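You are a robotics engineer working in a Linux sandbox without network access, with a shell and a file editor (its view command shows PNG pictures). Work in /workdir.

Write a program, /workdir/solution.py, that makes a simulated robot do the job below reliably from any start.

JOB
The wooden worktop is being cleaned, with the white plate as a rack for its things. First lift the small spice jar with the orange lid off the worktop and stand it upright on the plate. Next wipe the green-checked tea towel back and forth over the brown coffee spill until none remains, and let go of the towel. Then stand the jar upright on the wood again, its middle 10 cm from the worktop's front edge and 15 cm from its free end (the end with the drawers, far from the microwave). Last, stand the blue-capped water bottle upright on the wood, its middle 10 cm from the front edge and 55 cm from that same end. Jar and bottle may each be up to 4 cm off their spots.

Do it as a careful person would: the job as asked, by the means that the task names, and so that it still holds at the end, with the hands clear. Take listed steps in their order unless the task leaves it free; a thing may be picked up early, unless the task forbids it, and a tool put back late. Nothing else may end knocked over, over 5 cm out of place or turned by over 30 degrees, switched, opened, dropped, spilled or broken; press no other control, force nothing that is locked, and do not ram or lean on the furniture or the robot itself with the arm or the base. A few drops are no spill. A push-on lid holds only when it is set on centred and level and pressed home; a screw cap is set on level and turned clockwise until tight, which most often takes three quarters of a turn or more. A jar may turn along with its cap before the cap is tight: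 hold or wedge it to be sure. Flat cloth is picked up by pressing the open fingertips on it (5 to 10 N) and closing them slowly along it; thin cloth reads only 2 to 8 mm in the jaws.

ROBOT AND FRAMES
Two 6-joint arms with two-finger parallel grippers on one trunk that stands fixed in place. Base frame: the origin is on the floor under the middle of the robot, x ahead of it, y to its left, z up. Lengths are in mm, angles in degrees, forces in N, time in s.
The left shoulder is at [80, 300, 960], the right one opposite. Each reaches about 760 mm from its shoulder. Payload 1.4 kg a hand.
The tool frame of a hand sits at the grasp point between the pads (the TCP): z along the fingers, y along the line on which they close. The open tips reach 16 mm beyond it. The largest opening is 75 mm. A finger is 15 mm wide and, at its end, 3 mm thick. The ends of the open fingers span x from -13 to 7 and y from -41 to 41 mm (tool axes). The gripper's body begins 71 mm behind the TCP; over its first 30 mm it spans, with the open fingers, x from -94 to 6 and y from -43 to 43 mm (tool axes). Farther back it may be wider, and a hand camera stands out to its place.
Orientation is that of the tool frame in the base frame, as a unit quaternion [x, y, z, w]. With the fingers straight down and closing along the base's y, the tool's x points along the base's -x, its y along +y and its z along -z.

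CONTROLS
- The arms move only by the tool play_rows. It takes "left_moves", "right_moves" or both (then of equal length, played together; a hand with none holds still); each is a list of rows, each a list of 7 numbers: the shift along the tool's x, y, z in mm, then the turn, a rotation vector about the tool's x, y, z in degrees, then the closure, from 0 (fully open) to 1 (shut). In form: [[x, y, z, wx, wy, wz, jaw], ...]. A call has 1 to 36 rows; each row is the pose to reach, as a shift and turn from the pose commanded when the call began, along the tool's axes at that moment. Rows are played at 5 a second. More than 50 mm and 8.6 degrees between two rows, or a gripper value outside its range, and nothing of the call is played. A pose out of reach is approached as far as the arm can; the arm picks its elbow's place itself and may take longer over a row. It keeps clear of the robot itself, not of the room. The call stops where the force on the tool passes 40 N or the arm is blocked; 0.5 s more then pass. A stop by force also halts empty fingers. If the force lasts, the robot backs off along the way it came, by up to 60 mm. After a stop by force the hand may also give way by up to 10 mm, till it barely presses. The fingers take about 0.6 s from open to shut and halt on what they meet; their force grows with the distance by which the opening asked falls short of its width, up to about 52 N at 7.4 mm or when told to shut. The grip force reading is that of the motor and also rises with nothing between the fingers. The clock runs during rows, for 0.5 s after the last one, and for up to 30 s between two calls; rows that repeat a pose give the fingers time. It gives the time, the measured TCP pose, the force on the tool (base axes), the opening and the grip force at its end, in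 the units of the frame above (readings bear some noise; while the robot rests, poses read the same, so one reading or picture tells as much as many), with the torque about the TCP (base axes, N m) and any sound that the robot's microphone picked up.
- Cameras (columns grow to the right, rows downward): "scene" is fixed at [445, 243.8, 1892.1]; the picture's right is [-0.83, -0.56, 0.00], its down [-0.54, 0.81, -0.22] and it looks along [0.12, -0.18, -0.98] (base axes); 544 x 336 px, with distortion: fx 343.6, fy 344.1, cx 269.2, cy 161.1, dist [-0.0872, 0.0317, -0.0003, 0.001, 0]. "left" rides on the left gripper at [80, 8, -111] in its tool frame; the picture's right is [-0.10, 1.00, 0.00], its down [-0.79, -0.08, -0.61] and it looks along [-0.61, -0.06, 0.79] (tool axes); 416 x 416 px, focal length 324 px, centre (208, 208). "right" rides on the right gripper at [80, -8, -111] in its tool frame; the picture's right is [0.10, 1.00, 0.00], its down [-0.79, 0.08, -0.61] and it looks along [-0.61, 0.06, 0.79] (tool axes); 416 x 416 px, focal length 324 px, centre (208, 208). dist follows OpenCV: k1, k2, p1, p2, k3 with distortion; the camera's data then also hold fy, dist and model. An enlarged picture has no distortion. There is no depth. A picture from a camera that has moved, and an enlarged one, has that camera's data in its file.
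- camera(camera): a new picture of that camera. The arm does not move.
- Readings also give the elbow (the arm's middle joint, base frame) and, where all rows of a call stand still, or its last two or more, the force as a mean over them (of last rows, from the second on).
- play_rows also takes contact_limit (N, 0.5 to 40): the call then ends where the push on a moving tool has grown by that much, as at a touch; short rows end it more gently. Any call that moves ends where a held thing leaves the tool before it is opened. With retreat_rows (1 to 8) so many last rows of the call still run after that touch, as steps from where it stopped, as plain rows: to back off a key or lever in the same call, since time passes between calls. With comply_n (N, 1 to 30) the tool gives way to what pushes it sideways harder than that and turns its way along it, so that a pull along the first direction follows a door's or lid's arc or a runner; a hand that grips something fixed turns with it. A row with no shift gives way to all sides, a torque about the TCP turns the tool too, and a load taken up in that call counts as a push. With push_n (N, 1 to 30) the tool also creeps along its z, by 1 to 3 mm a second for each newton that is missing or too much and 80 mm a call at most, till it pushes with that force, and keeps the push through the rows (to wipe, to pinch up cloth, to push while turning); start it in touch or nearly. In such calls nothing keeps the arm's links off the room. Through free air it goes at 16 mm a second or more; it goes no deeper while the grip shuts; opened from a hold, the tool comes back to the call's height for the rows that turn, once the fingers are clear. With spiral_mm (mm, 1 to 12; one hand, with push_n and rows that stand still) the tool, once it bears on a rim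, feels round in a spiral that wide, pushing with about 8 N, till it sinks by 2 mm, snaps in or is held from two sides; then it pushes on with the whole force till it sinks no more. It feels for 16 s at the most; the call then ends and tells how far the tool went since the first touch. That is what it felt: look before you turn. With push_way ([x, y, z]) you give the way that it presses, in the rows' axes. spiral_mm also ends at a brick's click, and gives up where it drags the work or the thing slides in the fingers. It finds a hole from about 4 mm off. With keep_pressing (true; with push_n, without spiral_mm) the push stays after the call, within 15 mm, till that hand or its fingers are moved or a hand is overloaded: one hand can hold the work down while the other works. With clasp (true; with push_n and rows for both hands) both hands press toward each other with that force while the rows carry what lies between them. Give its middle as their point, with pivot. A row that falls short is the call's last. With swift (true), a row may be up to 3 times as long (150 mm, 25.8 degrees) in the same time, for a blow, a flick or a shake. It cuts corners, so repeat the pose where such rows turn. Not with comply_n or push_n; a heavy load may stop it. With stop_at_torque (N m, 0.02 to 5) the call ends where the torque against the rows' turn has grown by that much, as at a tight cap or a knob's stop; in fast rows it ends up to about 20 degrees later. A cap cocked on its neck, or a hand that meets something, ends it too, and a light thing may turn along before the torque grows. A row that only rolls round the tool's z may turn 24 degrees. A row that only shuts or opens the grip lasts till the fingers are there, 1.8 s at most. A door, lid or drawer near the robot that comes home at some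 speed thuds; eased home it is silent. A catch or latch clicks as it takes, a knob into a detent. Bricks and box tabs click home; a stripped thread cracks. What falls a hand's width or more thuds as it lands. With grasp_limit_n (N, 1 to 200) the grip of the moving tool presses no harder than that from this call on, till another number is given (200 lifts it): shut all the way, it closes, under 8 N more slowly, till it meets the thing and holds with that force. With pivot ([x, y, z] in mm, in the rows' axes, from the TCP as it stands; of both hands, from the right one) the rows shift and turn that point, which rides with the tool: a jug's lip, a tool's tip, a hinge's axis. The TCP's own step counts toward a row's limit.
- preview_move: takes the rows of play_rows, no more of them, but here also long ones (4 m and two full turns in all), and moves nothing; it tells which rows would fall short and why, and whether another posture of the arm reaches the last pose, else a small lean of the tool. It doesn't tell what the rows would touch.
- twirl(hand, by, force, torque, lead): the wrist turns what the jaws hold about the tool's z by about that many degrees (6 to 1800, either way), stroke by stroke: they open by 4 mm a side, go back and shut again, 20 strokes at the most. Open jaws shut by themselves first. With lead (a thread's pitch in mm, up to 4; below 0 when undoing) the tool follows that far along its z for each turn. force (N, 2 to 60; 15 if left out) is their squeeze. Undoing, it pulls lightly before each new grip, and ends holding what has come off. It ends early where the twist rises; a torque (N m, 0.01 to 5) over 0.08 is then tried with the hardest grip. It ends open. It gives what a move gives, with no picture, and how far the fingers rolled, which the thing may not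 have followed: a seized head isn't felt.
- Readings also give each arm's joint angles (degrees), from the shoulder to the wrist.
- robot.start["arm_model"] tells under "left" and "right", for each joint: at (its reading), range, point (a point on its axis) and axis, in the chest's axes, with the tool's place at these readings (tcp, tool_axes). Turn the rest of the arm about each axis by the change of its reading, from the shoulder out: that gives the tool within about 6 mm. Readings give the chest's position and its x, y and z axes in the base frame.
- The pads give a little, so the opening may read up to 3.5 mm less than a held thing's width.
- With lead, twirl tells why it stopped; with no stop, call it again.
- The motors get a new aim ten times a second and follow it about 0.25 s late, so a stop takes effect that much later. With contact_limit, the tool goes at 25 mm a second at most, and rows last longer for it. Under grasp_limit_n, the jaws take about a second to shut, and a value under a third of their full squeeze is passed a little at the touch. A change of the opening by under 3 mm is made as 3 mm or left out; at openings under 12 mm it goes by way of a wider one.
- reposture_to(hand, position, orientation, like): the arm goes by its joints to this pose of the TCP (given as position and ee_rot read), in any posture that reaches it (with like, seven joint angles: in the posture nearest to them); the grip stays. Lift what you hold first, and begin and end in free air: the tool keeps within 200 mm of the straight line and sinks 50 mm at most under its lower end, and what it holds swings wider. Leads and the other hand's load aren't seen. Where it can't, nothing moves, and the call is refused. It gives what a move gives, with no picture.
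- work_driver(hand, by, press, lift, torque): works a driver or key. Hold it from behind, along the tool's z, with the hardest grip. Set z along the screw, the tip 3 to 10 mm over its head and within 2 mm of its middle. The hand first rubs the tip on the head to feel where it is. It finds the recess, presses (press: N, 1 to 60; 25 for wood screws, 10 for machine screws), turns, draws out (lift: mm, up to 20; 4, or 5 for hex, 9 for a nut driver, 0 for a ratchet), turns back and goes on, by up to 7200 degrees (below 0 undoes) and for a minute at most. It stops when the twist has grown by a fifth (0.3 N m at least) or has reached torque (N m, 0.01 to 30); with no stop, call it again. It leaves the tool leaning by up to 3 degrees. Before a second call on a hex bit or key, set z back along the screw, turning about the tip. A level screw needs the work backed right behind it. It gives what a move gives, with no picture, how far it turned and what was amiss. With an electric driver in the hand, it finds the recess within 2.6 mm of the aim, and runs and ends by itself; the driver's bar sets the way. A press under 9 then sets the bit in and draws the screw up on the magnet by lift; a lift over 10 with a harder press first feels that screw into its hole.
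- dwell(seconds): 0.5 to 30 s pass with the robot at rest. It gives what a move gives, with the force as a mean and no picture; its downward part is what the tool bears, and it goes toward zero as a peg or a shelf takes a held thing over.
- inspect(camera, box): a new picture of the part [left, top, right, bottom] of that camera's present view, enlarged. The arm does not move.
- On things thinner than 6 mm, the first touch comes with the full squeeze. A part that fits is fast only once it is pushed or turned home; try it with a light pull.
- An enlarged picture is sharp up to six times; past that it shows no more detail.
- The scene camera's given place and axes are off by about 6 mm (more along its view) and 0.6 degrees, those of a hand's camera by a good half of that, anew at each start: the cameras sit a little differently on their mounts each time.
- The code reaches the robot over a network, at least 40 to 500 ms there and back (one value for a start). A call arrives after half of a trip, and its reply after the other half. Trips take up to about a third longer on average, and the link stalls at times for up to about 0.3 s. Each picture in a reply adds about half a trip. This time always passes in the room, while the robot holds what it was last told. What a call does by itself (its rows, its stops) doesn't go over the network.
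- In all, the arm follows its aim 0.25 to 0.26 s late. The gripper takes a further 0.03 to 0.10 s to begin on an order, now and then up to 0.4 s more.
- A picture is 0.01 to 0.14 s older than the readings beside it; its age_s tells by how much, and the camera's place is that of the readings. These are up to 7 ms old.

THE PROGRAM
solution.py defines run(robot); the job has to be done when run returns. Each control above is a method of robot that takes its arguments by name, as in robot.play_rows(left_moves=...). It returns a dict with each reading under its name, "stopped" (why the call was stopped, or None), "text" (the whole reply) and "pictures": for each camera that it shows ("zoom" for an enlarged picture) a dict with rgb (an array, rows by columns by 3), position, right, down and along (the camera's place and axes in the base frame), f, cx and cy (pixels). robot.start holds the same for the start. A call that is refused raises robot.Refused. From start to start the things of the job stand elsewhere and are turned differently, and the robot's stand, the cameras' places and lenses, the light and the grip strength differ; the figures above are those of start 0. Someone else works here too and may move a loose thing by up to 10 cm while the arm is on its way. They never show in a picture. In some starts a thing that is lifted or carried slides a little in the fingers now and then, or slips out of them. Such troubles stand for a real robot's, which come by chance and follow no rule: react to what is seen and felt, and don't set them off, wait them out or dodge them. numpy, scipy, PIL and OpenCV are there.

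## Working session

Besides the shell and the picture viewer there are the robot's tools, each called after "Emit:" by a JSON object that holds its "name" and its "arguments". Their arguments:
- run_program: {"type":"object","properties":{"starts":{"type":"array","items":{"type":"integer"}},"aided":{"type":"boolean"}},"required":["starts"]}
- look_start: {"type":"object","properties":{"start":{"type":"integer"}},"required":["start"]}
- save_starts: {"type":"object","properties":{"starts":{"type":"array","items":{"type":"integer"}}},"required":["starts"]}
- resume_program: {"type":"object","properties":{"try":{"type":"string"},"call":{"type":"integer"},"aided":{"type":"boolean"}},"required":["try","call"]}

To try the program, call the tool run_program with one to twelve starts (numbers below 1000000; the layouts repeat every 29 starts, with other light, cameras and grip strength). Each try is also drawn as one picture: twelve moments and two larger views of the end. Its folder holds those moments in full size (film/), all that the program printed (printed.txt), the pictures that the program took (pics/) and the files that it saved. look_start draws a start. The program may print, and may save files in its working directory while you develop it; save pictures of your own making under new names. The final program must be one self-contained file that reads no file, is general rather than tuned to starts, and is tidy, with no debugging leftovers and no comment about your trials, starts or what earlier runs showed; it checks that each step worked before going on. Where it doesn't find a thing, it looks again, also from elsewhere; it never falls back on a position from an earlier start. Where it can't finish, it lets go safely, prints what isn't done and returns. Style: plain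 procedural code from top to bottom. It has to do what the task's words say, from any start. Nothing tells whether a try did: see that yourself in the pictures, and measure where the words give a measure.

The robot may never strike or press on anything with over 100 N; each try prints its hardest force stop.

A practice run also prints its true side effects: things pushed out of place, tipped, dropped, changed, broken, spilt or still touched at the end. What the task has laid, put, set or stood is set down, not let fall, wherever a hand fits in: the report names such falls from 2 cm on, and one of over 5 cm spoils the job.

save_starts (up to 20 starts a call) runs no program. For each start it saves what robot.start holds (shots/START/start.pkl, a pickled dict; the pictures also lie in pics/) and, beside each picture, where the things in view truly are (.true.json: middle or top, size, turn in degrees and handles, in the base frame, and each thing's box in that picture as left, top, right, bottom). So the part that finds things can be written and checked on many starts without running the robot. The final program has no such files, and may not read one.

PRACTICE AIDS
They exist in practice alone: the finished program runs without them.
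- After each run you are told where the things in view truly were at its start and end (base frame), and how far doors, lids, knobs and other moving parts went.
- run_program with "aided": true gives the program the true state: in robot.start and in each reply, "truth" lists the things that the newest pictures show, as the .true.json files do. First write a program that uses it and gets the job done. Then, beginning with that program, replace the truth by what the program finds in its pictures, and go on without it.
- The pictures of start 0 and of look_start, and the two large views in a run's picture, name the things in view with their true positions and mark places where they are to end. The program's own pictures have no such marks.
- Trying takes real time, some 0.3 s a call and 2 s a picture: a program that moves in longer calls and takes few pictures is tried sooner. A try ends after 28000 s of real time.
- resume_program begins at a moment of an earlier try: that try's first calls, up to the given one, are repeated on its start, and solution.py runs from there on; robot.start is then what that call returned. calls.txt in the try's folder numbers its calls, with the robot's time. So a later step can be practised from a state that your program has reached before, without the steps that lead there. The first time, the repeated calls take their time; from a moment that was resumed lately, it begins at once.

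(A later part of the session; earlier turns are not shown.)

View /workdir/tmp/v.png

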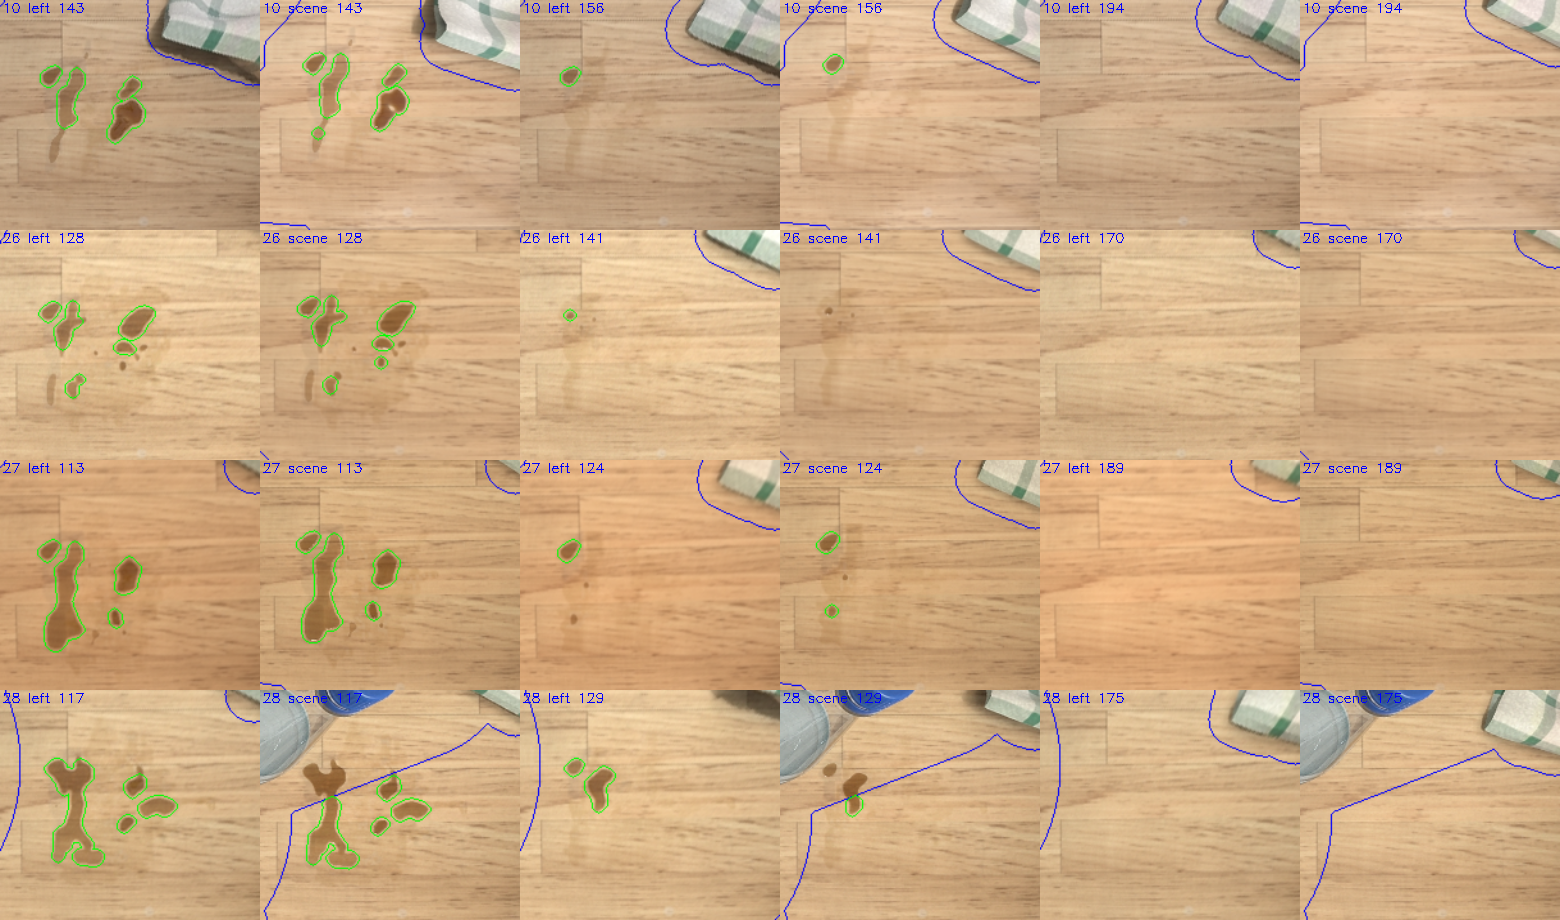

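```bash
cd /workdir && cat build.sh && wc -l src/*.py && cat src/a_head.py src/b_geom.py src/c_see.py
```

```text
#!/bin/bash
# usage: build.sh [debug]
cd /workdir
cat src/a_head.py src/b_geom.py src/c_see.py src/d_arm.py src/e_track.py src/f_plan.py src/g_job.py > solution.py
if [ "$1" = debug ]; then cat src/y_steps.py src/z_debug.py >> solution.py; fi
if [ "$1" = emul ]; then cat src/y_steps.py src/z_debug.py src/x_emulate.py >> solution.py; fi
python3 -m py_compile solution.py && wc -l solution.py
   27 src/a_head.py
   76 src/b_geom.py
  282 src/c_see.py
  184 src/d_arm.py
  132 src/e_track.py
   49 src/f_plan.py
  487 src/g_job.py
   30 src/x_emulate.py
    1 src/y_steps.py
   59 src/z_debug.py
 1327 total
"""Rack the spice jar on the plate, wipe up the coffee, then stand jar and bottle on their spots.

Lengths are in mm and angles in degrees, in the robot's base frame. The left hand moves the jar
and the bottle, the right hand wipes. Everything is found in the pictures.
"""
import cv2
import numpy as np
from scipy import ndimage
from scipy.optimize import least_squares, lsq_linear
from scipy.spatial.transform import Rotation

# The worktop and the things on it. Heights are counted from each thing's foot. mark_z is the height
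# of the lid's middle or of the rim, and printed the span of heights in which a slide shows. A grasp
# is the fingers' pitch, their height, and how far beyond the arm's reach the thing may seem to stand.
TOP = 910.0
TOP_THICKNESS = 40.0
PLATE_FLOOR = 6.0
PLATE_FLAT = 72.0
PLATE = dict(name="plate", radius=99.5, height=20.0, mark_z=19.0, size_error=0.04)
JAR = dict(name="jar", radius=21.5, height=103.0, mark_z=95.0, size_error=0.05, lid_radius=18.8, lid_half=8.0,
           weight=1.2, squeeze=35.0, held_width=42.0, printed=(-5, 100),
           grasps=[(58, 58, 0), (66, 64, 0), (74, 70, 0), (45, 58, 0), (74, 70, 20)])
BOTTLE = dict(name="bottle", radius=32.0, height=217.0, mark_z=209.0, size_error=0.08, lid_radius=14.9, lid_half=8.0,
              weight=5.0, squeeze=26.0, held_width=56.0, printed=(45, 140),
              grasps=[(80, 120, 0), (88, 124, 0), (94, 128, 2), (65, 120, 0), (97, 130, 30)])

UP = np.array([0.0, 0.0, 1.0])


# ---------------------------------------------------------------- geometry

def unit(v):
    return np.asarray(v, float) / np.linalg.norm(v)


def at(xy, z):
    return np.array([xy[0], xy[1], z], float)


def turn(degrees):
    """Rotation matrix of a rotation vector."""
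    return Rotation.from_rotvec(degrees, degrees=True).as_matrix()


def turn_of(matrix):
    return Rotation.from_matrix(matrix).as_rotvec(degrees=True)


def facing(yaw, pitch, roll=0.0):
    """Tool orientation with the fingers raised by pitch from straight down, toward yaw."""
    return Rotation.from_euler("ZYZ", [yaw, 180 - pitch, roll], degrees=True).as_matrix()


def heading(yaw):
    return np.array([np.cos(np.radians(yaw)), np.sin(np.radians(yaw)), 0.0])


def ring(centre, radius, axis=UP, count=72):
    first = unit(np.cross(axis, [0.3, 0.9, 0.1]))
    angle = np.linspace(0, 2 * np.pi, count, endpoint=False)[:, None]
    return centre + radius * (np.cos(angle) * first + np.sin(angle) * np.cross(axis, first))


def view_of(picture):
    """A picture with its camera: the columns of axes are right, down and along."""
    axes = np.array([picture["right"], picture["down"], picture["along"]], float).T
    return dict(rgb=picture["rgb"].astype(np.float32), at=np.array(picture["position"], float),
                axes=Rotation.from_matrix(axes).as_matrix(), dist=np.array(picture.get("dist", np.zeros(5)), float),
                f=np.array([picture["f"], picture.get("fy", picture["f"])]), c=np.array([picture["cx"], picture["cy"]]) - 0.5)


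def project(view, points):
    """Pixels of points; what lies behind the camera or far off its axis lands far outside."""
    local = (np.asarray(points, float) - view["at"]) @ view["axes"]
    depth = np.maximum(local[..., 2], 1e-3)
    x, y = np.clip(local[..., 0] / depth, -50, 50), np.clip(local[..., 1] / depth, -50, 50)
    k1, k2, p1, p2, k3 = view["dist"]
    r2 = np.minimum(x * x + y * y, 1.5)
    gain = 1 + r2 * (k1 + r2 * (k2 + r2 * k3))
    bent = np.stack([x * gain + 2 * p1 * x * y + p2 * (r2 + 2 * x * x), y * gain + 2 * p2 * x * y + p1 * (r2 + 2 * y * y)], -1)
    return bent * view["f"] + view["c"]


def rays(view, pixels):
    """Directions through pixels, scaled to a depth of one."""
    plain = ((np.asarray(pixels, float) - view["c"]) / view["f"]).reshape(-1, 1, 2)
    xy = cv2.undistortPoints(plain, np.eye(3), view["dist"]).reshape(-1, 2)
    return (np.c_[xy, np.ones(len(xy))] @ view["axes"].T).reshape(np.shape(pixels)[:-1] + (3,))


def on_level(view, pixels, z):
    ray = rays(view, pixels)
    return view["at"] + ray * (z - view["at"][2]) / np.minimum(ray[..., 2:], -1e-3)


def in_frame(view, pixels, margin=1):
    rows, columns = view["rgb"].shape[:2]
    return np.all((pixels >= margin) & (pixels <= np.array([columns, rows]) - 1 - margin), -1)


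def sample(image, pixels):
    grid = np.asarray(pixels, np.float32)
    return cv2.remap(image, grid[..., 0], grid[..., 1], cv2.INTER_LINEAR, borderMode=cv2.BORDER_REPLICATE)


# ---------------------------------------------------------------- finding things in a picture

def finger_tips(rgb):
    """Pixels of the two open fingertips in a hand camera's picture, or None."""
    bright = cv2.GaussianBlur(rgb.max(2), (0, 0), 0.8)
    body = np.median(bright[-60:, 100:-100])
    dark = cv2.morphologyEx((bright < body + 55).astype(np.uint8), cv2.MORPH_OPEN, np.ones((3, 3), np.uint8))
    labels, _ = ndimage.label(dark)
    hand = labels == np.bincount(labels[-40:][dark[-40:] > 0], minlength=1).argmax()
    tips = []
    for first, last in ((70, 208), (208, 346)):
        rows, columns = np.nonzero(hand[:, first:last])
        if not len(rows) or not 135 < rows.min() < 205:
            return None
        end = columns[rows <= rows.min() + 5]
        if np.ptp(end) > 16:
            return None
        tips.append([end.mean() + first, rows.min()])
    return np.array(tips)


def colour_score(view, thing):
    """How orange (jar) or blue (bottle) each pixel is, plain and relative to its brightness."""
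    red, green, blue = cv2.split(cv2.GaussianBlur(view["rgb"], (0, 0), 0.7))
    plain = red - (green + blue) / 2 if thing is JAR else blue - (red + green) / 2
    return plain, plain / (np.maximum(red, blue) + 12)


def edge_points(view, score, points, normals, span, step):
    """Where score drops most steeply, by at least step, along the normals through points."""
    offsets = np.arange(-span - 2, span + 2.01, 0.5)
    lines = points[:, None] + offsets[None, :, None] * normals[:, None]
    profile = sample(score, lines)
    drop = profile[:, :-8] - profile[:, 8:]
    steep = (profile[:, 2:-6] - profile[:, 6:-2]) * np.exp(-0.3 * (offsets[4:-4] / span) ** 2)
    best = np.clip(steep.argmax(1), 1, steep.shape[1] - 2)
    index = np.arange(len(points))
    before, peak, after = (steep[index, best + k] for k in (-1, 0, 1))
    shift = np.clip(0.5 * (before - after) / np.minimum(before - 2 * peak + after, -1e-6), -1, 1)
    found = points + (offsets[4:-4][best] + 0.5 * shift)[:, None] * normals
    beyond = sample(view["rgb"], (found + 3 * normals)[None])[0]
    on_robot = (beyond.max(1) < 100) & (np.ptp(beyond, axis=1) < 22)
    return found, (drop[index, best] > step) & in_frame(view, found, 3) & ~on_robot


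def lid_outline(view, thing, centre, normals, axis=UP):
    """The points of the lid's outline that have these outward normals."""
    rims = np.vstack([ring(centre + side * thing["lid_half"] * axis, thing["lid_radius"], axis) for side in (-1, 1)])
    pixels = project(view, rims)
    return pixels[(pixels @ normals.T).argmax(0)]


def fit_lid(view, thing, score, centre):
    """Fit the lid's outline near centre; gives its middle and the share of the outline that matches."""
    middle = project(view, centre)
    upward = unit(project(view, centre + 5 * UP) - middle + 1e-6)
    angle = np.arctan2(upward[1], upward[0]) + np.radians(np.linspace(-115, 115, 31))
    normals = np.c_[np.cos(angle), np.sin(angle)]
    for reach in (0.45, 0.25, 0.12):
        size = view["f"][0] * thing["lid_radius"] / np.linalg.norm(centre - view["at"])
        outline = lid_outline(view, thing, centre, normals)
        inside = np.median(sample(score, (0.6 * outline + 0.4 * project(view, centre))[None]))
        points, good = edge_points(view, score, outline, normals, max(2.0, reach * size), 0.2 * max(inside, 30))
        if good.sum() < 12:
            return centre, 0.0

        def miss(c):
            return ((lid_outline(view, thing, c, normals) - points) * normals).sum(1)[good]
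        tolerance = 0.5 + 0.02 * size
        start = centre
        centre = start + least_squares(lambda d: np.r_[miss(start + d), d / 300], np.zeros(3), loss="soft_l1",
                                       f_scale=tolerance / 2, diff_step=None, x_scale=5.0, max_nfev=15).x
    return centre, float((abs(miss(centre)) < 1.5 * tolerance).sum() / len(normals))


def looks_like_lid(view, thing, score, centre):
    """Whether the outline is filled with the lid's colour, which ends there (unlike label or contents)."""
    middle = project(view, centre)
    normals = ring(np.zeros(3), 1.0, count=24)[:, :2]
    spokes = lid_outline(view, thing, centre, normals) - middle
    upward = normals @ unit(project(view, centre + 5 * UP) - middle + 1e-6)
    within = np.array([middle + k * spokes[upward > 0.45] for k in (0.45, 0.6, 0.75)])
    inside = sample(score, within)
    outside = sample(score, np.array([middle + k * spokes + 2 * normals for k in (1.3, 1.6, 1.9)]))
    ground = np.median(outside)
    contrast = np.median(inside) - ground
    red, green, blue = np.median(sample(view["rgb"], within), (0, 1))
    return (contrast > 20 and np.percentile(inside, 10) - ground > 0.55 * contrast
            and np.sort(outside[:, upward > -0.6].ravel())[-3] - ground < 0.45 * contrast
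            and (thing is BOTTLE or green - blue < 0.54 * (red - blue)))


def lid_guesses(view, thing, mask):
    """Rough middles of lids that would fill the upper ends of the mask's largest patches."""
    labels, count = ndimage.label(mask)
    areas = np.bincount(labels.ravel(), minlength=count + 1)[1:]
    guesses = []
    for label in np.argsort(-areas)[:6] + 1:
        pixels = np.argwhere(labels == label)[:, ::-1].astype(float)
        if len(pixels) < 25:
            continue
        ray = rays(view, pixels.mean(0))
        upward = unit(project(view, view["at"] + 300 * ray + 5 * UP) - pixels.mean(0) + 1e-6)
        across = np.array([upward[1], -upward[0]])
        along, side = pixels @ upward, pixels @ across
        head = side[along > along.max() - 0.5 * np.ptp(side) - 1]
        size = (np.ptp(head) + 1) / 2
        steep = abs(unit(ray)[2])
        rise = size * (steep + thing["lid_half"] / thing["lid_radius"] * np.sqrt(1 - steep ** 2))
        ray = rays(view, (along.max() - rise) * upward + (head.min() + head.max()) / 2 * across)
        guesses.append(view["at"] + ray * view["f"][0] * thing["lid_radius"] / size)
    return guesses


def lid_candidates(view, thing, expected=None):
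    """Middles of everything in the picture that has the colour and outline of the thing's lid."""
    plain, relative = colour_score(view, thing)
    limit = 0.25 if thing is BOTTLE else max(0.42, np.percentile(relative, 80) + 0.12)
    mask = ndimage.binary_opening((relative > limit) & (plain > 25), np.ones((3, 3)))
    guesses = lid_guesses(view, thing, mask)
    if thing is BOTTLE:
        guesses += lid_guesses(view, thing, ndimage.binary_closing(mask, np.ones((3, 3)), iterations=4))
    if expected is not None and in_frame(view, project(view, expected)):
        guesses.append(expected)
    fits = sorted((fit_lid(view, thing, plain, guess) for guess in guesses), key=lambda fit: -fit[1])
    return [centre for centre, share in fits if share > 0.6 and looks_like_lid(view, thing, plain, centre)]


def top_view(view, low, high, z, step):
    """The picture as seen from above on level z: grid of places, their colours, and which are in view."""
    x, y = np.meshgrid(np.arange(low[0], high[0], step), np.arange(low[1], high[1], step), indexing="ij")
    places = np.stack([x, y, np.full(x.shape, z)], -1)
    pixels = project(view, places)
    colours = sample(view["rgb"], pixels)
    robot = (colours.max(2) < 100) & (np.ptp(colours, axis=2) < 22)
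    return places, colours, in_frame(view, pixels) & ~robot


def whiteness(rgb):
    return rgb[..., 2] - 0.55 * rgb[..., 0]


def fit_plate(view, centre):
    """Fit the plate's rim near centre; gives its middle and the share of the rim that matches."""
    score = cv2.GaussianBlur(whiteness(view["rgb"]), (0, 0), 0.7)
    for reach in (14.0, 7.0, 3.5):
        rim = project(view, ring(centre, PLATE["radius"]))
        tangents = np.roll(rim, -1, 0) - np.roll(rim, 1, 0)
        normals = tangents[:, ::-1] * [1, -1] / np.linalg.norm(tangents, axis=1)[:, None]
        normals *= np.sign(((rim - rim.mean(0)) * normals).sum())
        scale = view["f"][0] / np.linalg.norm(centre - view["at"])
        points, good = edge_points(view, score, rim, normals, max(2.0, reach * scale), 18)
        if good.sum() < 25:
            return centre, 0.0

        def miss(c):
            return ((project(view, ring(c, PLATE["radius"])) - points) * normals).sum(1)[good]
        start = centre
        centre = start + least_squares(lambda d: np.r_[miss(start + d), d / 100], np.zeros(3), loss="soft_l1",
                                       f_scale=0.5, x_scale=5.0, max_nfev=15).x
    return centre, float((abs(miss(centre)) < 1.0 + 0.8 * scale).sum() / len(rim))


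def plate_candidates(view):
    """The middle of the plate's rim, if the picture shows it well."""
    step = 5.0
    places, colours, seen = top_view(view, (380, -400), (1100, 650), TOP + PLATE["mark_z"], step)
    white = np.clip((colours[..., 2] / (colours[..., 0] + 1) - 0.72) / 0.12, -1, 1) * seen
    radius = step * np.hypot(*np.mgrid[-26:27, -26:27])
    inner, outer = (radius > 50) & (radius < 92), (radius > 108) & (radius < 130)
    match = cv2.filter2D(white.astype(np.float32), -1, inner / inner.sum() - outer / outer.sum(), borderType=cv2.BORDER_CONSTANT)
    if match.max() < 0.6:
        return []
    centre, share = fit_plate(view, places[np.unravel_index(match.argmax(), match.shape)])
    return [centre] if share > 0.45 and unit(view["at"] - centre)[2] > 0.4 else []


def in_shade_of(view, places, centre, radius, height):
    """Which places an upright cylinder hides from the camera."""
    reach = (view["at"][:2] - places[..., :2]) * min(1.0, height / (view["at"][2] - TOP))
    share = np.clip(((centre - places[..., :2]) * reach).sum(-1) / ((reach ** 2).sum(-1) + 1e-6), 0, 1)
    return np.linalg.norm(places[..., :2] + share[..., None] * reach - centre, axis=-1) < radius


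def edge_votes(view, levels, axis, inward, span, blocks):
    """How much the picture favours wood beginning at each level along a base axis, on the side inward."""
    rgb = cv2.GaussianBlur(view["rgb"], (0, 0), 1.0)
    points = np.zeros((len(levels), 100, 3))
    points[..., axis], points[..., 1 - axis] = levels[:, None], np.linspace(*span, 100)
    side_shows = inward * (levels - view["at"][axis]) > 0
    points[..., 2] = np.where(side_shows, TOP - TOP_THICKNESS, TOP)[:, None]
    pixels = project(view, points)
    colours = sample(rgb, pixels)
    warmth = (colours[..., 0] - colours[..., 2]) / (colours.sum(2) + 30)
    seen = in_frame(view, pixels) & ndimage.minimum_filter1d(colours.max(2) > 85, 7, axis=0)
    for block in blocks:
        seen &= ~in_shade_of(view, on_level(view, pixels, TOP), *block)
    outside, inside, beyond = (np.clip(np.arange(len(levels)) + inward * k, 0, len(levels) - 1) for k in (-5, 5, 25))
    rise = np.minimum(warmth[inside], np.where(seen[beyond], warmth[beyond], 1)) - warmth[outside]
    return (np.clip(rise, -0.1, 0.1) * (seen[inside] & seen[outside])).sum(1)


def find_edge(views, axis, inward, span, blocks):
    """Where the worktop ends along a base axis, or None."""
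    levels = np.arange(250.0, 800.0, 1.5)
    votes = sum(edge_votes(view, levels, axis, inward, span, blocks) for view in views)
    near = abs(levels - levels[votes.argmax()]) < 20
    if votes.max() < max(2.0, 2 * votes[~near].max()):
        return None
    return float(np.average(levels, weights=near * np.maximum(votes - 0.5 * votes.max(), 0)))


def tints(view, low, high, z, step, blocks):
    """A top view whose colours are logarithms relative to the wood, without what the blocks hide."""
    places, colours, seen = top_view(view, low, high, z, step)
    seen = ndimage.binary_erosion(seen, iterations=int(4 / step) + 1, border_value=1)
    for block in blocks:
        seen &= ~in_shade_of(view, places, *block)
    colours = np.log(colours + 4)
    warmth = colours[..., 0] - colours[..., 2]
    wood = seen & (warmth > 0.24) & (warmth < 0.75)
    if wood.sum() * step ** 2 < 3000:
        return places, 0 * colours, seen & False
    return places, colours - np.median(colours[wood], 0), seen


def largest_patch(mask, weights):
    labels, count = ndimage.label(mask)
    return (labels == 1 + np.argmax(ndimage.sum(weights, labels, range(1, count + 1)))) if count else mask


def find_towel(view, front, blocks):
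    """The places on a grid of 3 mm, and which of them the towel is seen to cover."""
    places, tint, seen = tints(view, (front, -700), (front + 500, 300), TOP + 4, 3.0, blocks)
    red, green, blue = cv2.split(cv2.GaussianBlur(tint, (0, 0), 0.7))
    pale = seen & (green - red > 0.085)
    stripes = ndimage.binary_opening(pale & (green - red > 0.17) & (2 * green - red - blue > 0.07), np.ones((2, 2)))
    cloth = ndimage.binary_closing(pale & ndimage.binary_dilation(stripes, iterations=15), iterations=3)
    cloth = largest_patch(ndimage.binary_opening(cloth, iterations=3), stripes)
    return places, ndimage.binary_fill_holes(cloth) & ((cloth & stripes).sum() > 60)


def find_spill(view, front, blocks):
    """Places covered by the pool of coffee."""
    places, tint, seen = tints(view, (front + 8, -500), (front + 350, 400), TOP, 2.0, blocks)
    brown = seen & (tint[..., 1] - tint[..., 0] < -0.2) & (tint[..., 0] < -0.2)
    brown = ndimage.binary_opening(brown, iterations=2)
    return places[largest_patch(brown, brown)][:, :2]


def find_stains(view, low, high, blocks):
    """The places between two corners, which of them show bare wood or coffee, and which show coffee."""
    places, tint, seen = tints(view, low, high, TOP, 1.0, blocks)
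    red, green, blue = cv2.split(cv2.GaussianBlur(tint, (0, 0), 0.8))
    cloth = ndimage.binary_opening(seen & (green - red > 0.085) & (blue - green > 0.04), iterations=3)
    free = seen & (ndimage.distance_transform_edt(~cloth) > 20) if cloth.any() else seen
    brown, wood = red - 1.5 * blue, free
    for _ in range(2):
        ground = cv2.GaussianBlur(brown * wood, (0, 0), 22) / (cv2.GaussianBlur(wood.astype(np.float32), (0, 0), 22) + 1e-6)
        wood = free & (brown - ground < 0.12)
    spot = cv2.getStructuringElement(cv2.MORPH_ELLIPSE, (5, 5))
    return places[..., :2], free, ndimage.binary_opening(free & (brown - ground > 0.26) & (red - blue > 0.1), spot)


def stripes_of(view, thing, foot, axis):
    """How the colours change, millimetre by millimetre, up the near side of a held thing."""
    side = unit(np.cross(axis, view["at"] - foot))
    angle = np.radians(np.arange(-45, 46, 5))[:, None]
    around = thing["radius"] * (np.cos(angle) * np.cross(side, axis) + np.sin(angle) * side)
    pixels = project(view, foot + np.arange(*thing["printed"])[:, None, None] * axis + around)
    colours = np.log(sample(cv2.GaussianBlur(view["rgb"], (0, 0), 1.0), pixels) + 20)
    change = ndimage.gaussian_filter1d(colours, 1.5, axis=0, order=1)
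    return np.clip(change, -0.06, 0.06) * in_frame(view, pixels, 6)[..., None]


def slide_between(before, after):
    """By how many millimetres the stripes have moved down; zero unless they match clearly better so."""
    padded = np.pad(before, ((0, 50), (0, 0), (0, 0)))
    match = np.array([(padded[slide:slide + len(after)] * after).sum() for slide in range(50)])
    return int(match.argmax()) if match.max() > 1.3 * match[0] else 0
```

```bash
cd /workdir && cat src/d_arm.py src/e_track.py src/f_plan.py
```

```text
# ---------------------------------------------------------------- moving the arms

JOINTS = [0, 1, 3, 4, 5, 6]
STIFFNESS = np.array([80.0, 80.0, 80.0, 10.0, 10.0, 10.0])   # N m per radian
FRICTION = np.array([0.4, 0.7, 0.6, 0.6, 0.45, 0.3])         # degrees by which a joint trails
ELBOW_LIMIT = 19.0
OPEN = 75.0

state = {}


class Trouble(Exception):
    """A step has failed and cannot be mended."""


def chain(hand, q):
    """Position and orientation of the tool at joint angles q, and its Jacobian (per radian)."""
    model = state[hand]["model"]
    rotation, shift, points, axes = np.eye(3), state["chest"].copy(), [], []
    for angle, joint in zip(q, JOINTS):
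        point, axis = np.array(model["point"][joint]), unit(model["axis"][joint])
        points.append(rotation @ point + shift)
        axes.append(rotation @ axis)
        step = cv2.Rodrigues(axis * np.radians(angle - model["at"][joint]))[0]
        shift = shift + rotation @ (point - step @ point)
        rotation = rotation @ step
    position = rotation @ model["tcp"] + shift
    jacobian = np.vstack([np.cross(axes, position - np.array(points)).T, np.array(axes).T])
    return position, rotation @ state[hand]["tool_axes"], jacobian


def solve(hand, position, orientation, q):
    """Joint angles near q for a pose, and by how many mm they fall short of it."""
    low, high = state[hand]["limits"]
    weights = np.array([1, 1, 1, 200, 200, 200.0])
    q = np.clip(q, low, high)
    for _ in range(40):
        p, r, jacobian = chain(hand, q)
        miss = weights * np.r_[position - p, cv2.Rodrigues(orientation @ r.T)[0].ravel()]
        system = np.vstack([np.radians(jacobian * weights[:, None]), 0.1 * np.eye(6)])
        bounds = (np.maximum(low - q, -15), np.minimum(high - q, 15))
        step = lsq_linear(system, np.r_[miss, np.zeros(6)], bounds, method="bvls").x
        q = q + step
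        if abs(step).max() < 0.01:
            break
    return q, float(np.linalg.norm(miss))


def reachable(hand, position, orientation):
    seed = np.array([0.0, 25.0, 80.0, 20.0, 90.0, 0.0])
    return solve(hand, position, orientation, seed)[1] < 1.0


def bearing(hand, point):
    """The yaw in which the arm stretches toward a point."""
    way = np.asarray(point)[:2] - state[hand]["pivot"]
    return float(np.degrees(np.arctan2(way[1], way[0])))


def read(reply):
    state["reply"] = reply
    for hand in ("left", "right"):
        state[hand]["q"] = np.array(reply[hand + "_joint angles"], float)[JOINTS]
        state[hand]["width"] = reply[hand + "_gripper_width"]
    return reply


def prepare(robot):
    state.clear()
    start = robot.start
    state.update(robot=robot, chest=np.array(start["chest position"], float))
    for hand in ("left", "right"):
        model = start["arm_model"][hand]
        limits = np.array(model["range"], float)[JOINTS].T + [[1.5], [-1.5]]
        limits[0, 2] = ELBOW_LIMIT
        state[hand] = dict(model=model, limits=limits, pivot=(state["chest"] + model["point"][0])[:2], jaw=0.0,
                           tool_axes=Rotation.from_matrix(np.array(model["tool_axes"]).T).as_matrix(),
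                           offsets=np.zeros(6), push=np.zeros(3), trim=np.zeros(6))
    read(start)
    for hand in ("left", "right"):
        adopt_pose(hand)


def pose(hand):
    """Where the tool is, with the joints' calibrated offsets."""
    return chain(hand, state[hand]["q"] + state[hand]["offsets"])[:2]


def aim(hand):
    """Where the tool is meant to be."""
    return chain(hand, state[hand]["aim"])[:2]


def give(hand, q, push):
    """By how much the soft joints must be led for the tool to exert the force push."""
    return np.degrees(chain(hand, q)[2][:3].T @ push / 1000 / STIFFNESS)


def adopt_pose(hand):
    """Take the present pose as the arm's aim, as is needed after a call was cut short."""
    arm = state[hand]
    arm["aim"], arm["trim"] = arm["q"] + arm["offsets"], np.zeros(6)
    arm["command"] = arm["q"] + give(hand, arm["aim"], arm["push"])


def play(hand, commands, jaws, **options):
    """Play joint commands as rows; says whether all were played."""
    arm = state[hand]
    steps, last = [], arm["command"]
    for command, jaw in zip(commands, jaws):
        (p0, r0, _), (p1, r1, _) = chain(hand, last), chain(hand, command)
        count = int(max(np.linalg.norm(p1 - p0) / 46, np.linalg.norm(turn_of(r0.T @ r1)) / 8)) + 1
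        steps += [(last + (command - last) * (k + 1) / count, jaw) for k in range(count)]
        last = command
    for first in range(0, len(steps), 36):
        p0, r0, _ = chain(hand, arm["command"])
        rows = []
        for command, jaw in steps[first:first + 36]:
            p, r, _ = chain(hand, command)
            rows.append([float(v) for v in (*(r0.T @ (p - p0)), *turn_of(r0.T @ r), jaw)])
        reply = read(state["robot"].play_rows(**{hand + "_moves": rows}, **options))
        arm["command"], arm["jaw"] = command, jaw
        if reply["stopped"] or "out of reach" in reply["text"]:
            if "now the measured one" in reply["text"]:
                arm["push"] = np.zeros(3)
            adopt_pose(hand)
            return False
    return True


def command_for(hand, q, push, trim):
    """The joint command that takes the arm to q and makes it push; at a joint's limit, the nearest one."""
    low, high = state[hand]["limits"]
    command = q - state[hand]["offsets"] + give(hand, q, push) + trim
    return command if np.all((low <= command) & (command <= high)) else solve(hand, *chain(hand, command)[:2], command)[0]


def move(hand, *poses, speed=150.0, push=None, jaw=None, **options):
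    """Go through the poses on straight lines, starting and ending gently, at speed mm/s."""
    arm = state[hand]
    poses = [aim(hand), *poses]
    lengths = [max(np.linalg.norm(p1 - p0), 4 * np.linalg.norm(turn_of(r0.T @ r1)), 1e-3)
               for (p0, r0), (p1, r1) in zip(poses, poses[1:])]
    marks = np.r_[0, np.cumsum(lengths)]
    push = arm["push"] if push is None else np.asarray(push, float)
    jaw = arm["jaw"] if jaw is None else jaw
    count = int(max(5 * marks[-1] / speed, np.linalg.norm(push - arm["push"]))) + 3
    pace = np.minimum(np.minimum(np.arange(count) + 1, count - np.arange(count) - 0.5), 3)
    shares = np.cumsum(pace) / pace.sum()
    q, trim, commands = arm["aim"], arm["trim"], []
    for share in shares:
        leg = min(np.searchsorted(marks, share * marks[-1]) - 1, len(lengths) - 1)
        part = (share * marks[-1] - marks[leg]) / lengths[leg]
        (p0, r0), (p1, r1) = poses[leg:leg + 2]
        before, (q, _) = q, solve(hand, p0 + part * (p1 - p0), r0 @ turn(part * turn_of(r0.T @ r1)), q)
        trim = trim + (np.sign(q - before) * FRICTION - trim) * np.minimum(abs(q - before) / 1.0, 1)
        commands.append(command_for(hand, q, arm["push"] + share * (push - arm["push"]), trim))
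    jaws = arm["jaw"] + shares * (jaw - arm["jaw"])
    arm.update(aim=q, trim=trim, push=push)
    return play(hand, commands, np.clip(jaws, 0, 1), **options)


def settle(hand, tolerance, tries=6):
    """Lead each joint on until the tool is at its aim, within tolerance (ahead, sideways, up).

    A joint that sticks, or has to turn back, gets a little more. Says whether nothing stopped the arm.
    """
    arm = state[hand]
    goal, goal_turn = aim(hand)
    went = arm["trim"]
    for _ in range(tries):
        position, orientation = pose(hand)
        miss = turn([0, 0, -bearing(hand, goal)]) @ (goal - position)
        if np.all(abs(miss) <= tolerance) and np.linalg.norm(turn_of(goal_turn @ orientation.T)) < 1.5:
            break
        before, lag = arm["q"], arm["aim"] - arm["q"] - arm["offsets"]
        arm["trim"] = arm["trim"] + (abs(lag) > 0.1) * (lag + (lag * went <= 0) * np.sign(lag) * 0.7 * FRICTION)
        command = command_for(hand, arm["aim"], arm["push"], arm["trim"])
        if not play(hand, [(arm["command"] + command) / 2, command], [arm["jaw"]] * 2):
            return False
        went = (arm["q"] - before) * (abs(arm["q"] - before) > 0.05)
    return True


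# ---------------------------------------------------------------- keeping track of things
# One Kalman filter holds the errors of the joints and cameras and the places of the things,
# so that every picture of a thing also calibrates the camera that took it.

SLOTS = dict(left=np.r_[0:12], right=np.r_[12:24], scene=np.r_[24:30], jar=np.r_[30:32], bottle=np.r_[32:34], plate=np.r_[34:36])
FINGER_TIPS = np.array([[4.2, -39.4, 16.0], [4.2, 39.4, 16.0]])


def begin_tracking():
    hand = [1.0, 1.0, 1.0, 2.2, 2.2, 3.0] + [3.0] * 3 + [0.4] * 3
    state.update(belief=np.zeros(36), doubt=np.diag(np.square(2 * hand + [7.0] * 3 + [0.6] * 3 + [1.0] * 6)),
                 known=set(), held=None, views=[])


def place(thing):
    return state["belief"][SLOTS[thing["name"]]].copy()


def set_place(thing, xy, spread, belief=None, doubt=None):
    slots = SLOTS[thing["name"]]
    belief, doubt = (state["belief"], state["doubt"]) if belief is None else (belief, doubt)
    belief[slots], doubt[slots], doubt[:, slots] = xy[:2], 0, 0
    doubt[slots, slots] = spread ** 2


def floor_at(xy):
    """Height of what a thing stands on there: the plate or the wood."""
    on_plate = "plate" in state["known"] and np.linalg.norm(xy[:2] - place(PLATE)) < PLATE["radius"]
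    return TOP + PLATE_FLOOR * on_plate


def corrected(view, belief=None):
    """The view with its camera where the filter believes it to be."""
    error = (state["belief"] if belief is None else belief)[SLOTS[view["camera"]]]
    position, axes = view["at"], view["axes"]
    if view["camera"] != "scene":
        (p0, r0), (p1, r1, _) = view["tool"], chain(view["camera"], view["q"] + error[:6])
        position, axes = p1 + r1 @ r0.T @ (position - p0), r1 @ r0.T @ axes
    return dict(view, at=position + axes @ error[-6:-3], axes=axes @ turn(error[-3:]))


def weigh(miss, slots, belief, doubt):
    """The belief and doubt after a measurement whose scaled residual is miss(belief), and its surprise."""
    guess = belief
    for _ in range(3):
        residual, slope = miss(guess), np.zeros((len(miss(guess)), len(belief)))
        for slot in slots:
            slope[:, slot] = (residual - miss(guess + 0.01 * (np.arange(len(belief)) == slot))) / 0.01
        news = residual + slope @ (guess - belief)
        spread = slope @ doubt @ slope.T + np.eye(len(news))
        surprise = news @ np.linalg.solve(spread, news)
        spread += np.eye(len(news)) * max(0.0, surprise / 6 - 1)
        gain = doubt @ slope.T @ np.linalg.inv(spread)
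        guess = belief + gain @ news
    return guess, doubt - gain @ slope @ doubt, surprise


def accept(belief, doubt):
    state.update(belief=belief, doubt=(doubt + doubt.T) / 2)
    for hand in ("left", "right"):
        arm, offsets = state[hand], belief[SLOTS[hand][:6]]
        arm.update(aim=arm["aim"] + offsets - arm["offsets"], offsets=offsets)


def track_fingers(view):
    tips = finger_tips(view["rgb"]) if state[view["camera"]]["width"] > OPEN - 1 else None
    if tips is None:
        return

    def miss(belief):
        position, orientation, _ = chain(view["camera"], view["q"] + belief[SLOTS[view["camera"]][:6]])
        return (tips - project(corrected(view, belief), position + FINGER_TIPS @ orientation.T)).ravel() / 1.5
    belief, doubt, surprise = weigh(miss, SLOTS[view["camera"]][6:], state["belief"], state["doubt"])
    if surprise < 15:
        accept(belief, doubt)


def track(view, thing):
    """Look for the upright thing in the view and learn from it; says whether it was found."""
    seen_from = corrected(view)
    slots = np.r_[SLOTS[view["camera"]], SLOTS[thing["name"]]]
    known = thing["name"] in state["known"]
    expected = at(place(thing), floor_at(place(thing)) + thing["mark_z"]) if known else None
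    candidates = plate_candidates(seen_from) if thing is PLATE else lid_candidates(seen_from, thing, expected)
    for moved in (False, True) if known else (True,):
        for centre in candidates:
            belief, doubt = state["belief"].copy(), state["doubt"].copy()
            if moved:
                set_place(thing, centre, 200.0, belief, doubt)
            z = (TOP if thing is PLATE else floor_at(belief[slots[-2:]])) + thing["mark_z"]
            seen = (centre - seen_from["at"]) @ seen_from["axes"]

            def miss(guess):
                camera = corrected(view, guess)
                due = (at(guess[slots[-2:]], z) - camera["at"]) @ camera["axes"]
                aside = (unit(seen) - unit(due))[:2] / (0.003 + 0.4 / np.linalg.norm(seen))
                return np.r_[aside, np.log(np.linalg.norm(seen) / np.linalg.norm(due)) / thing["size_error"]]
            belief, doubt, surprise = weigh(miss, slots, belief, doubt)
            likely = not known or np.linalg.norm(belief[slots[-2:]] - place(thing)) < 170
            if surprise < (7 if moved else 14) and likely and 400 < belief[slots[-2]] < 1150:
                accept(belief, doubt)
                state["known"].add(thing["name"])
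                return True
    return False


def snap(camera, box=None):
    """A new picture, or an enlarged part of one, with the arm's pose as read."""
    robot = state["robot"]
    picture = robot.inspect(camera=camera, box=box)["pictures"]["zoom"] if box else robot.camera(camera=camera)["pictures"][camera]
    view = dict(view_of(picture), camera=camera)
    if camera != "scene":
        view.update(q=state[camera]["q"], tool=chain(camera, state[camera]["q"])[:2])
    return view


def look(camera, things=(JAR, PLATE, BOTTLE)):
    """Take a picture and track the things in it; gives the names of those that it shows."""
    view = state["view"] = snap(camera)
    if camera != "scene":
        joints = SLOTS[camera][:6]
        state["doubt"][joints, joints] += np.square([0.05, 0.05, 0.05, 0.15, 0.15, 0.2])
        track_fingers(view)
    return {thing["name"] for thing in things if thing is not state["held"] and track(view, thing)}


def blocks(margin=0.0, without=None):
    """The standing things as cylinders: middle, radius and height."""
    return [(place(thing), thing["radius"] + margin, thing["height"] + margin) for thing in (PLATE, JAR, BOTTLE)
            if thing["name"] in state["known"] and thing is not without and thing is not state["held"]]


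# ---------------------------------------------------------------- keeping clear

# The hand as spheres in the tool frame: x, y, z and radius.
HAND = np.array([[0, 38, 8, 7], [0, -38, 8, 7], [-15, 36, -25, 14], [-15, -36, -25, 14], [-25, 35, -65, 26], [-25, -35, -65, 26],
                 [-70, 30, -85, 28], [-70, -30, -85, 28], [35, 0, -125, 25], [80, 0, -111, 22], [-44, 0, -140, 45],
                 [-44, 0, -200, 45], [-30, 0, -260, 45]], float)


def clearance(position, orientation, obstacles):
    """Least gap between the hand, with what it holds, and upright cylinders."""
    centres = position + HAND[:, :3] @ orientation.T
    gaps = [100.0]
    for middle, radius, height in obstacles:
        aside, above = np.linalg.norm(centres[:, :2] - middle, axis=1) - radius, centres[:, 2] - TOP - height
        apart = np.where((aside > 0) & (above > 0), np.hypot(aside, above), np.maximum(aside, above))
        gaps.append((apart - HAND[:, 3]).min() * (1 if height > 60 else 4))
        if state["held"] and height > 60:
            gaps.append(np.linalg.norm(position[:2] - middle) - radius - state["held"]["radius"])
    return min(gaps)


def way_through(corners, start, goal):
    """Poses every 20 mm along the corners, turning evenly from orientation start to goal."""
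    marks = np.r_[0, np.cumsum(np.linalg.norm(np.diff(corners, axis=0), axis=1) + 1e-6)]
    shares = np.linspace(0, 1, int(marks[-1] / 20) + 2)[1:]
    return [(np.array([np.interp(share * marks[-1], marks, column) for column in np.transpose(corners)]),
             start @ turn(share * turn_of(start.T @ goal))) for share in shares]


def route(hand, position, orientation, detours):
    """The shortest way to a pose, straight or by one of the detours, that keeps well clear of the things."""
    here, start = aim(hand)
    best, best_mark = None, -np.inf
    for detour in [np.zeros(3), *detours]:
        way = way_through([here, (here + position) / 2 + detour, position], start, orientation)
        gaps = np.array([clearance(p, r, blocks()) for p, r in way])
        mark = min(gaps.min(), 35) + np.minimum(gaps, 35).mean() - 0.05 * np.linalg.norm(detour)
        if mark > best_mark and (best is None or reachable(hand, *way[len(way) // 2])):
            best, best_mark = way, mark
    return best


def travel(hand, position, orientation, **options):
    """Take the empty hand to a pose, round or over the things."""
    back = -heading(bearing(hand, position))
    detours = [rise * UP + away * back for rise in (0, 60, 140) for away in (0, 80, 160)][1:]
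    return move(hand, *route(hand, position, orientation, detours), speed=200, **options)
```

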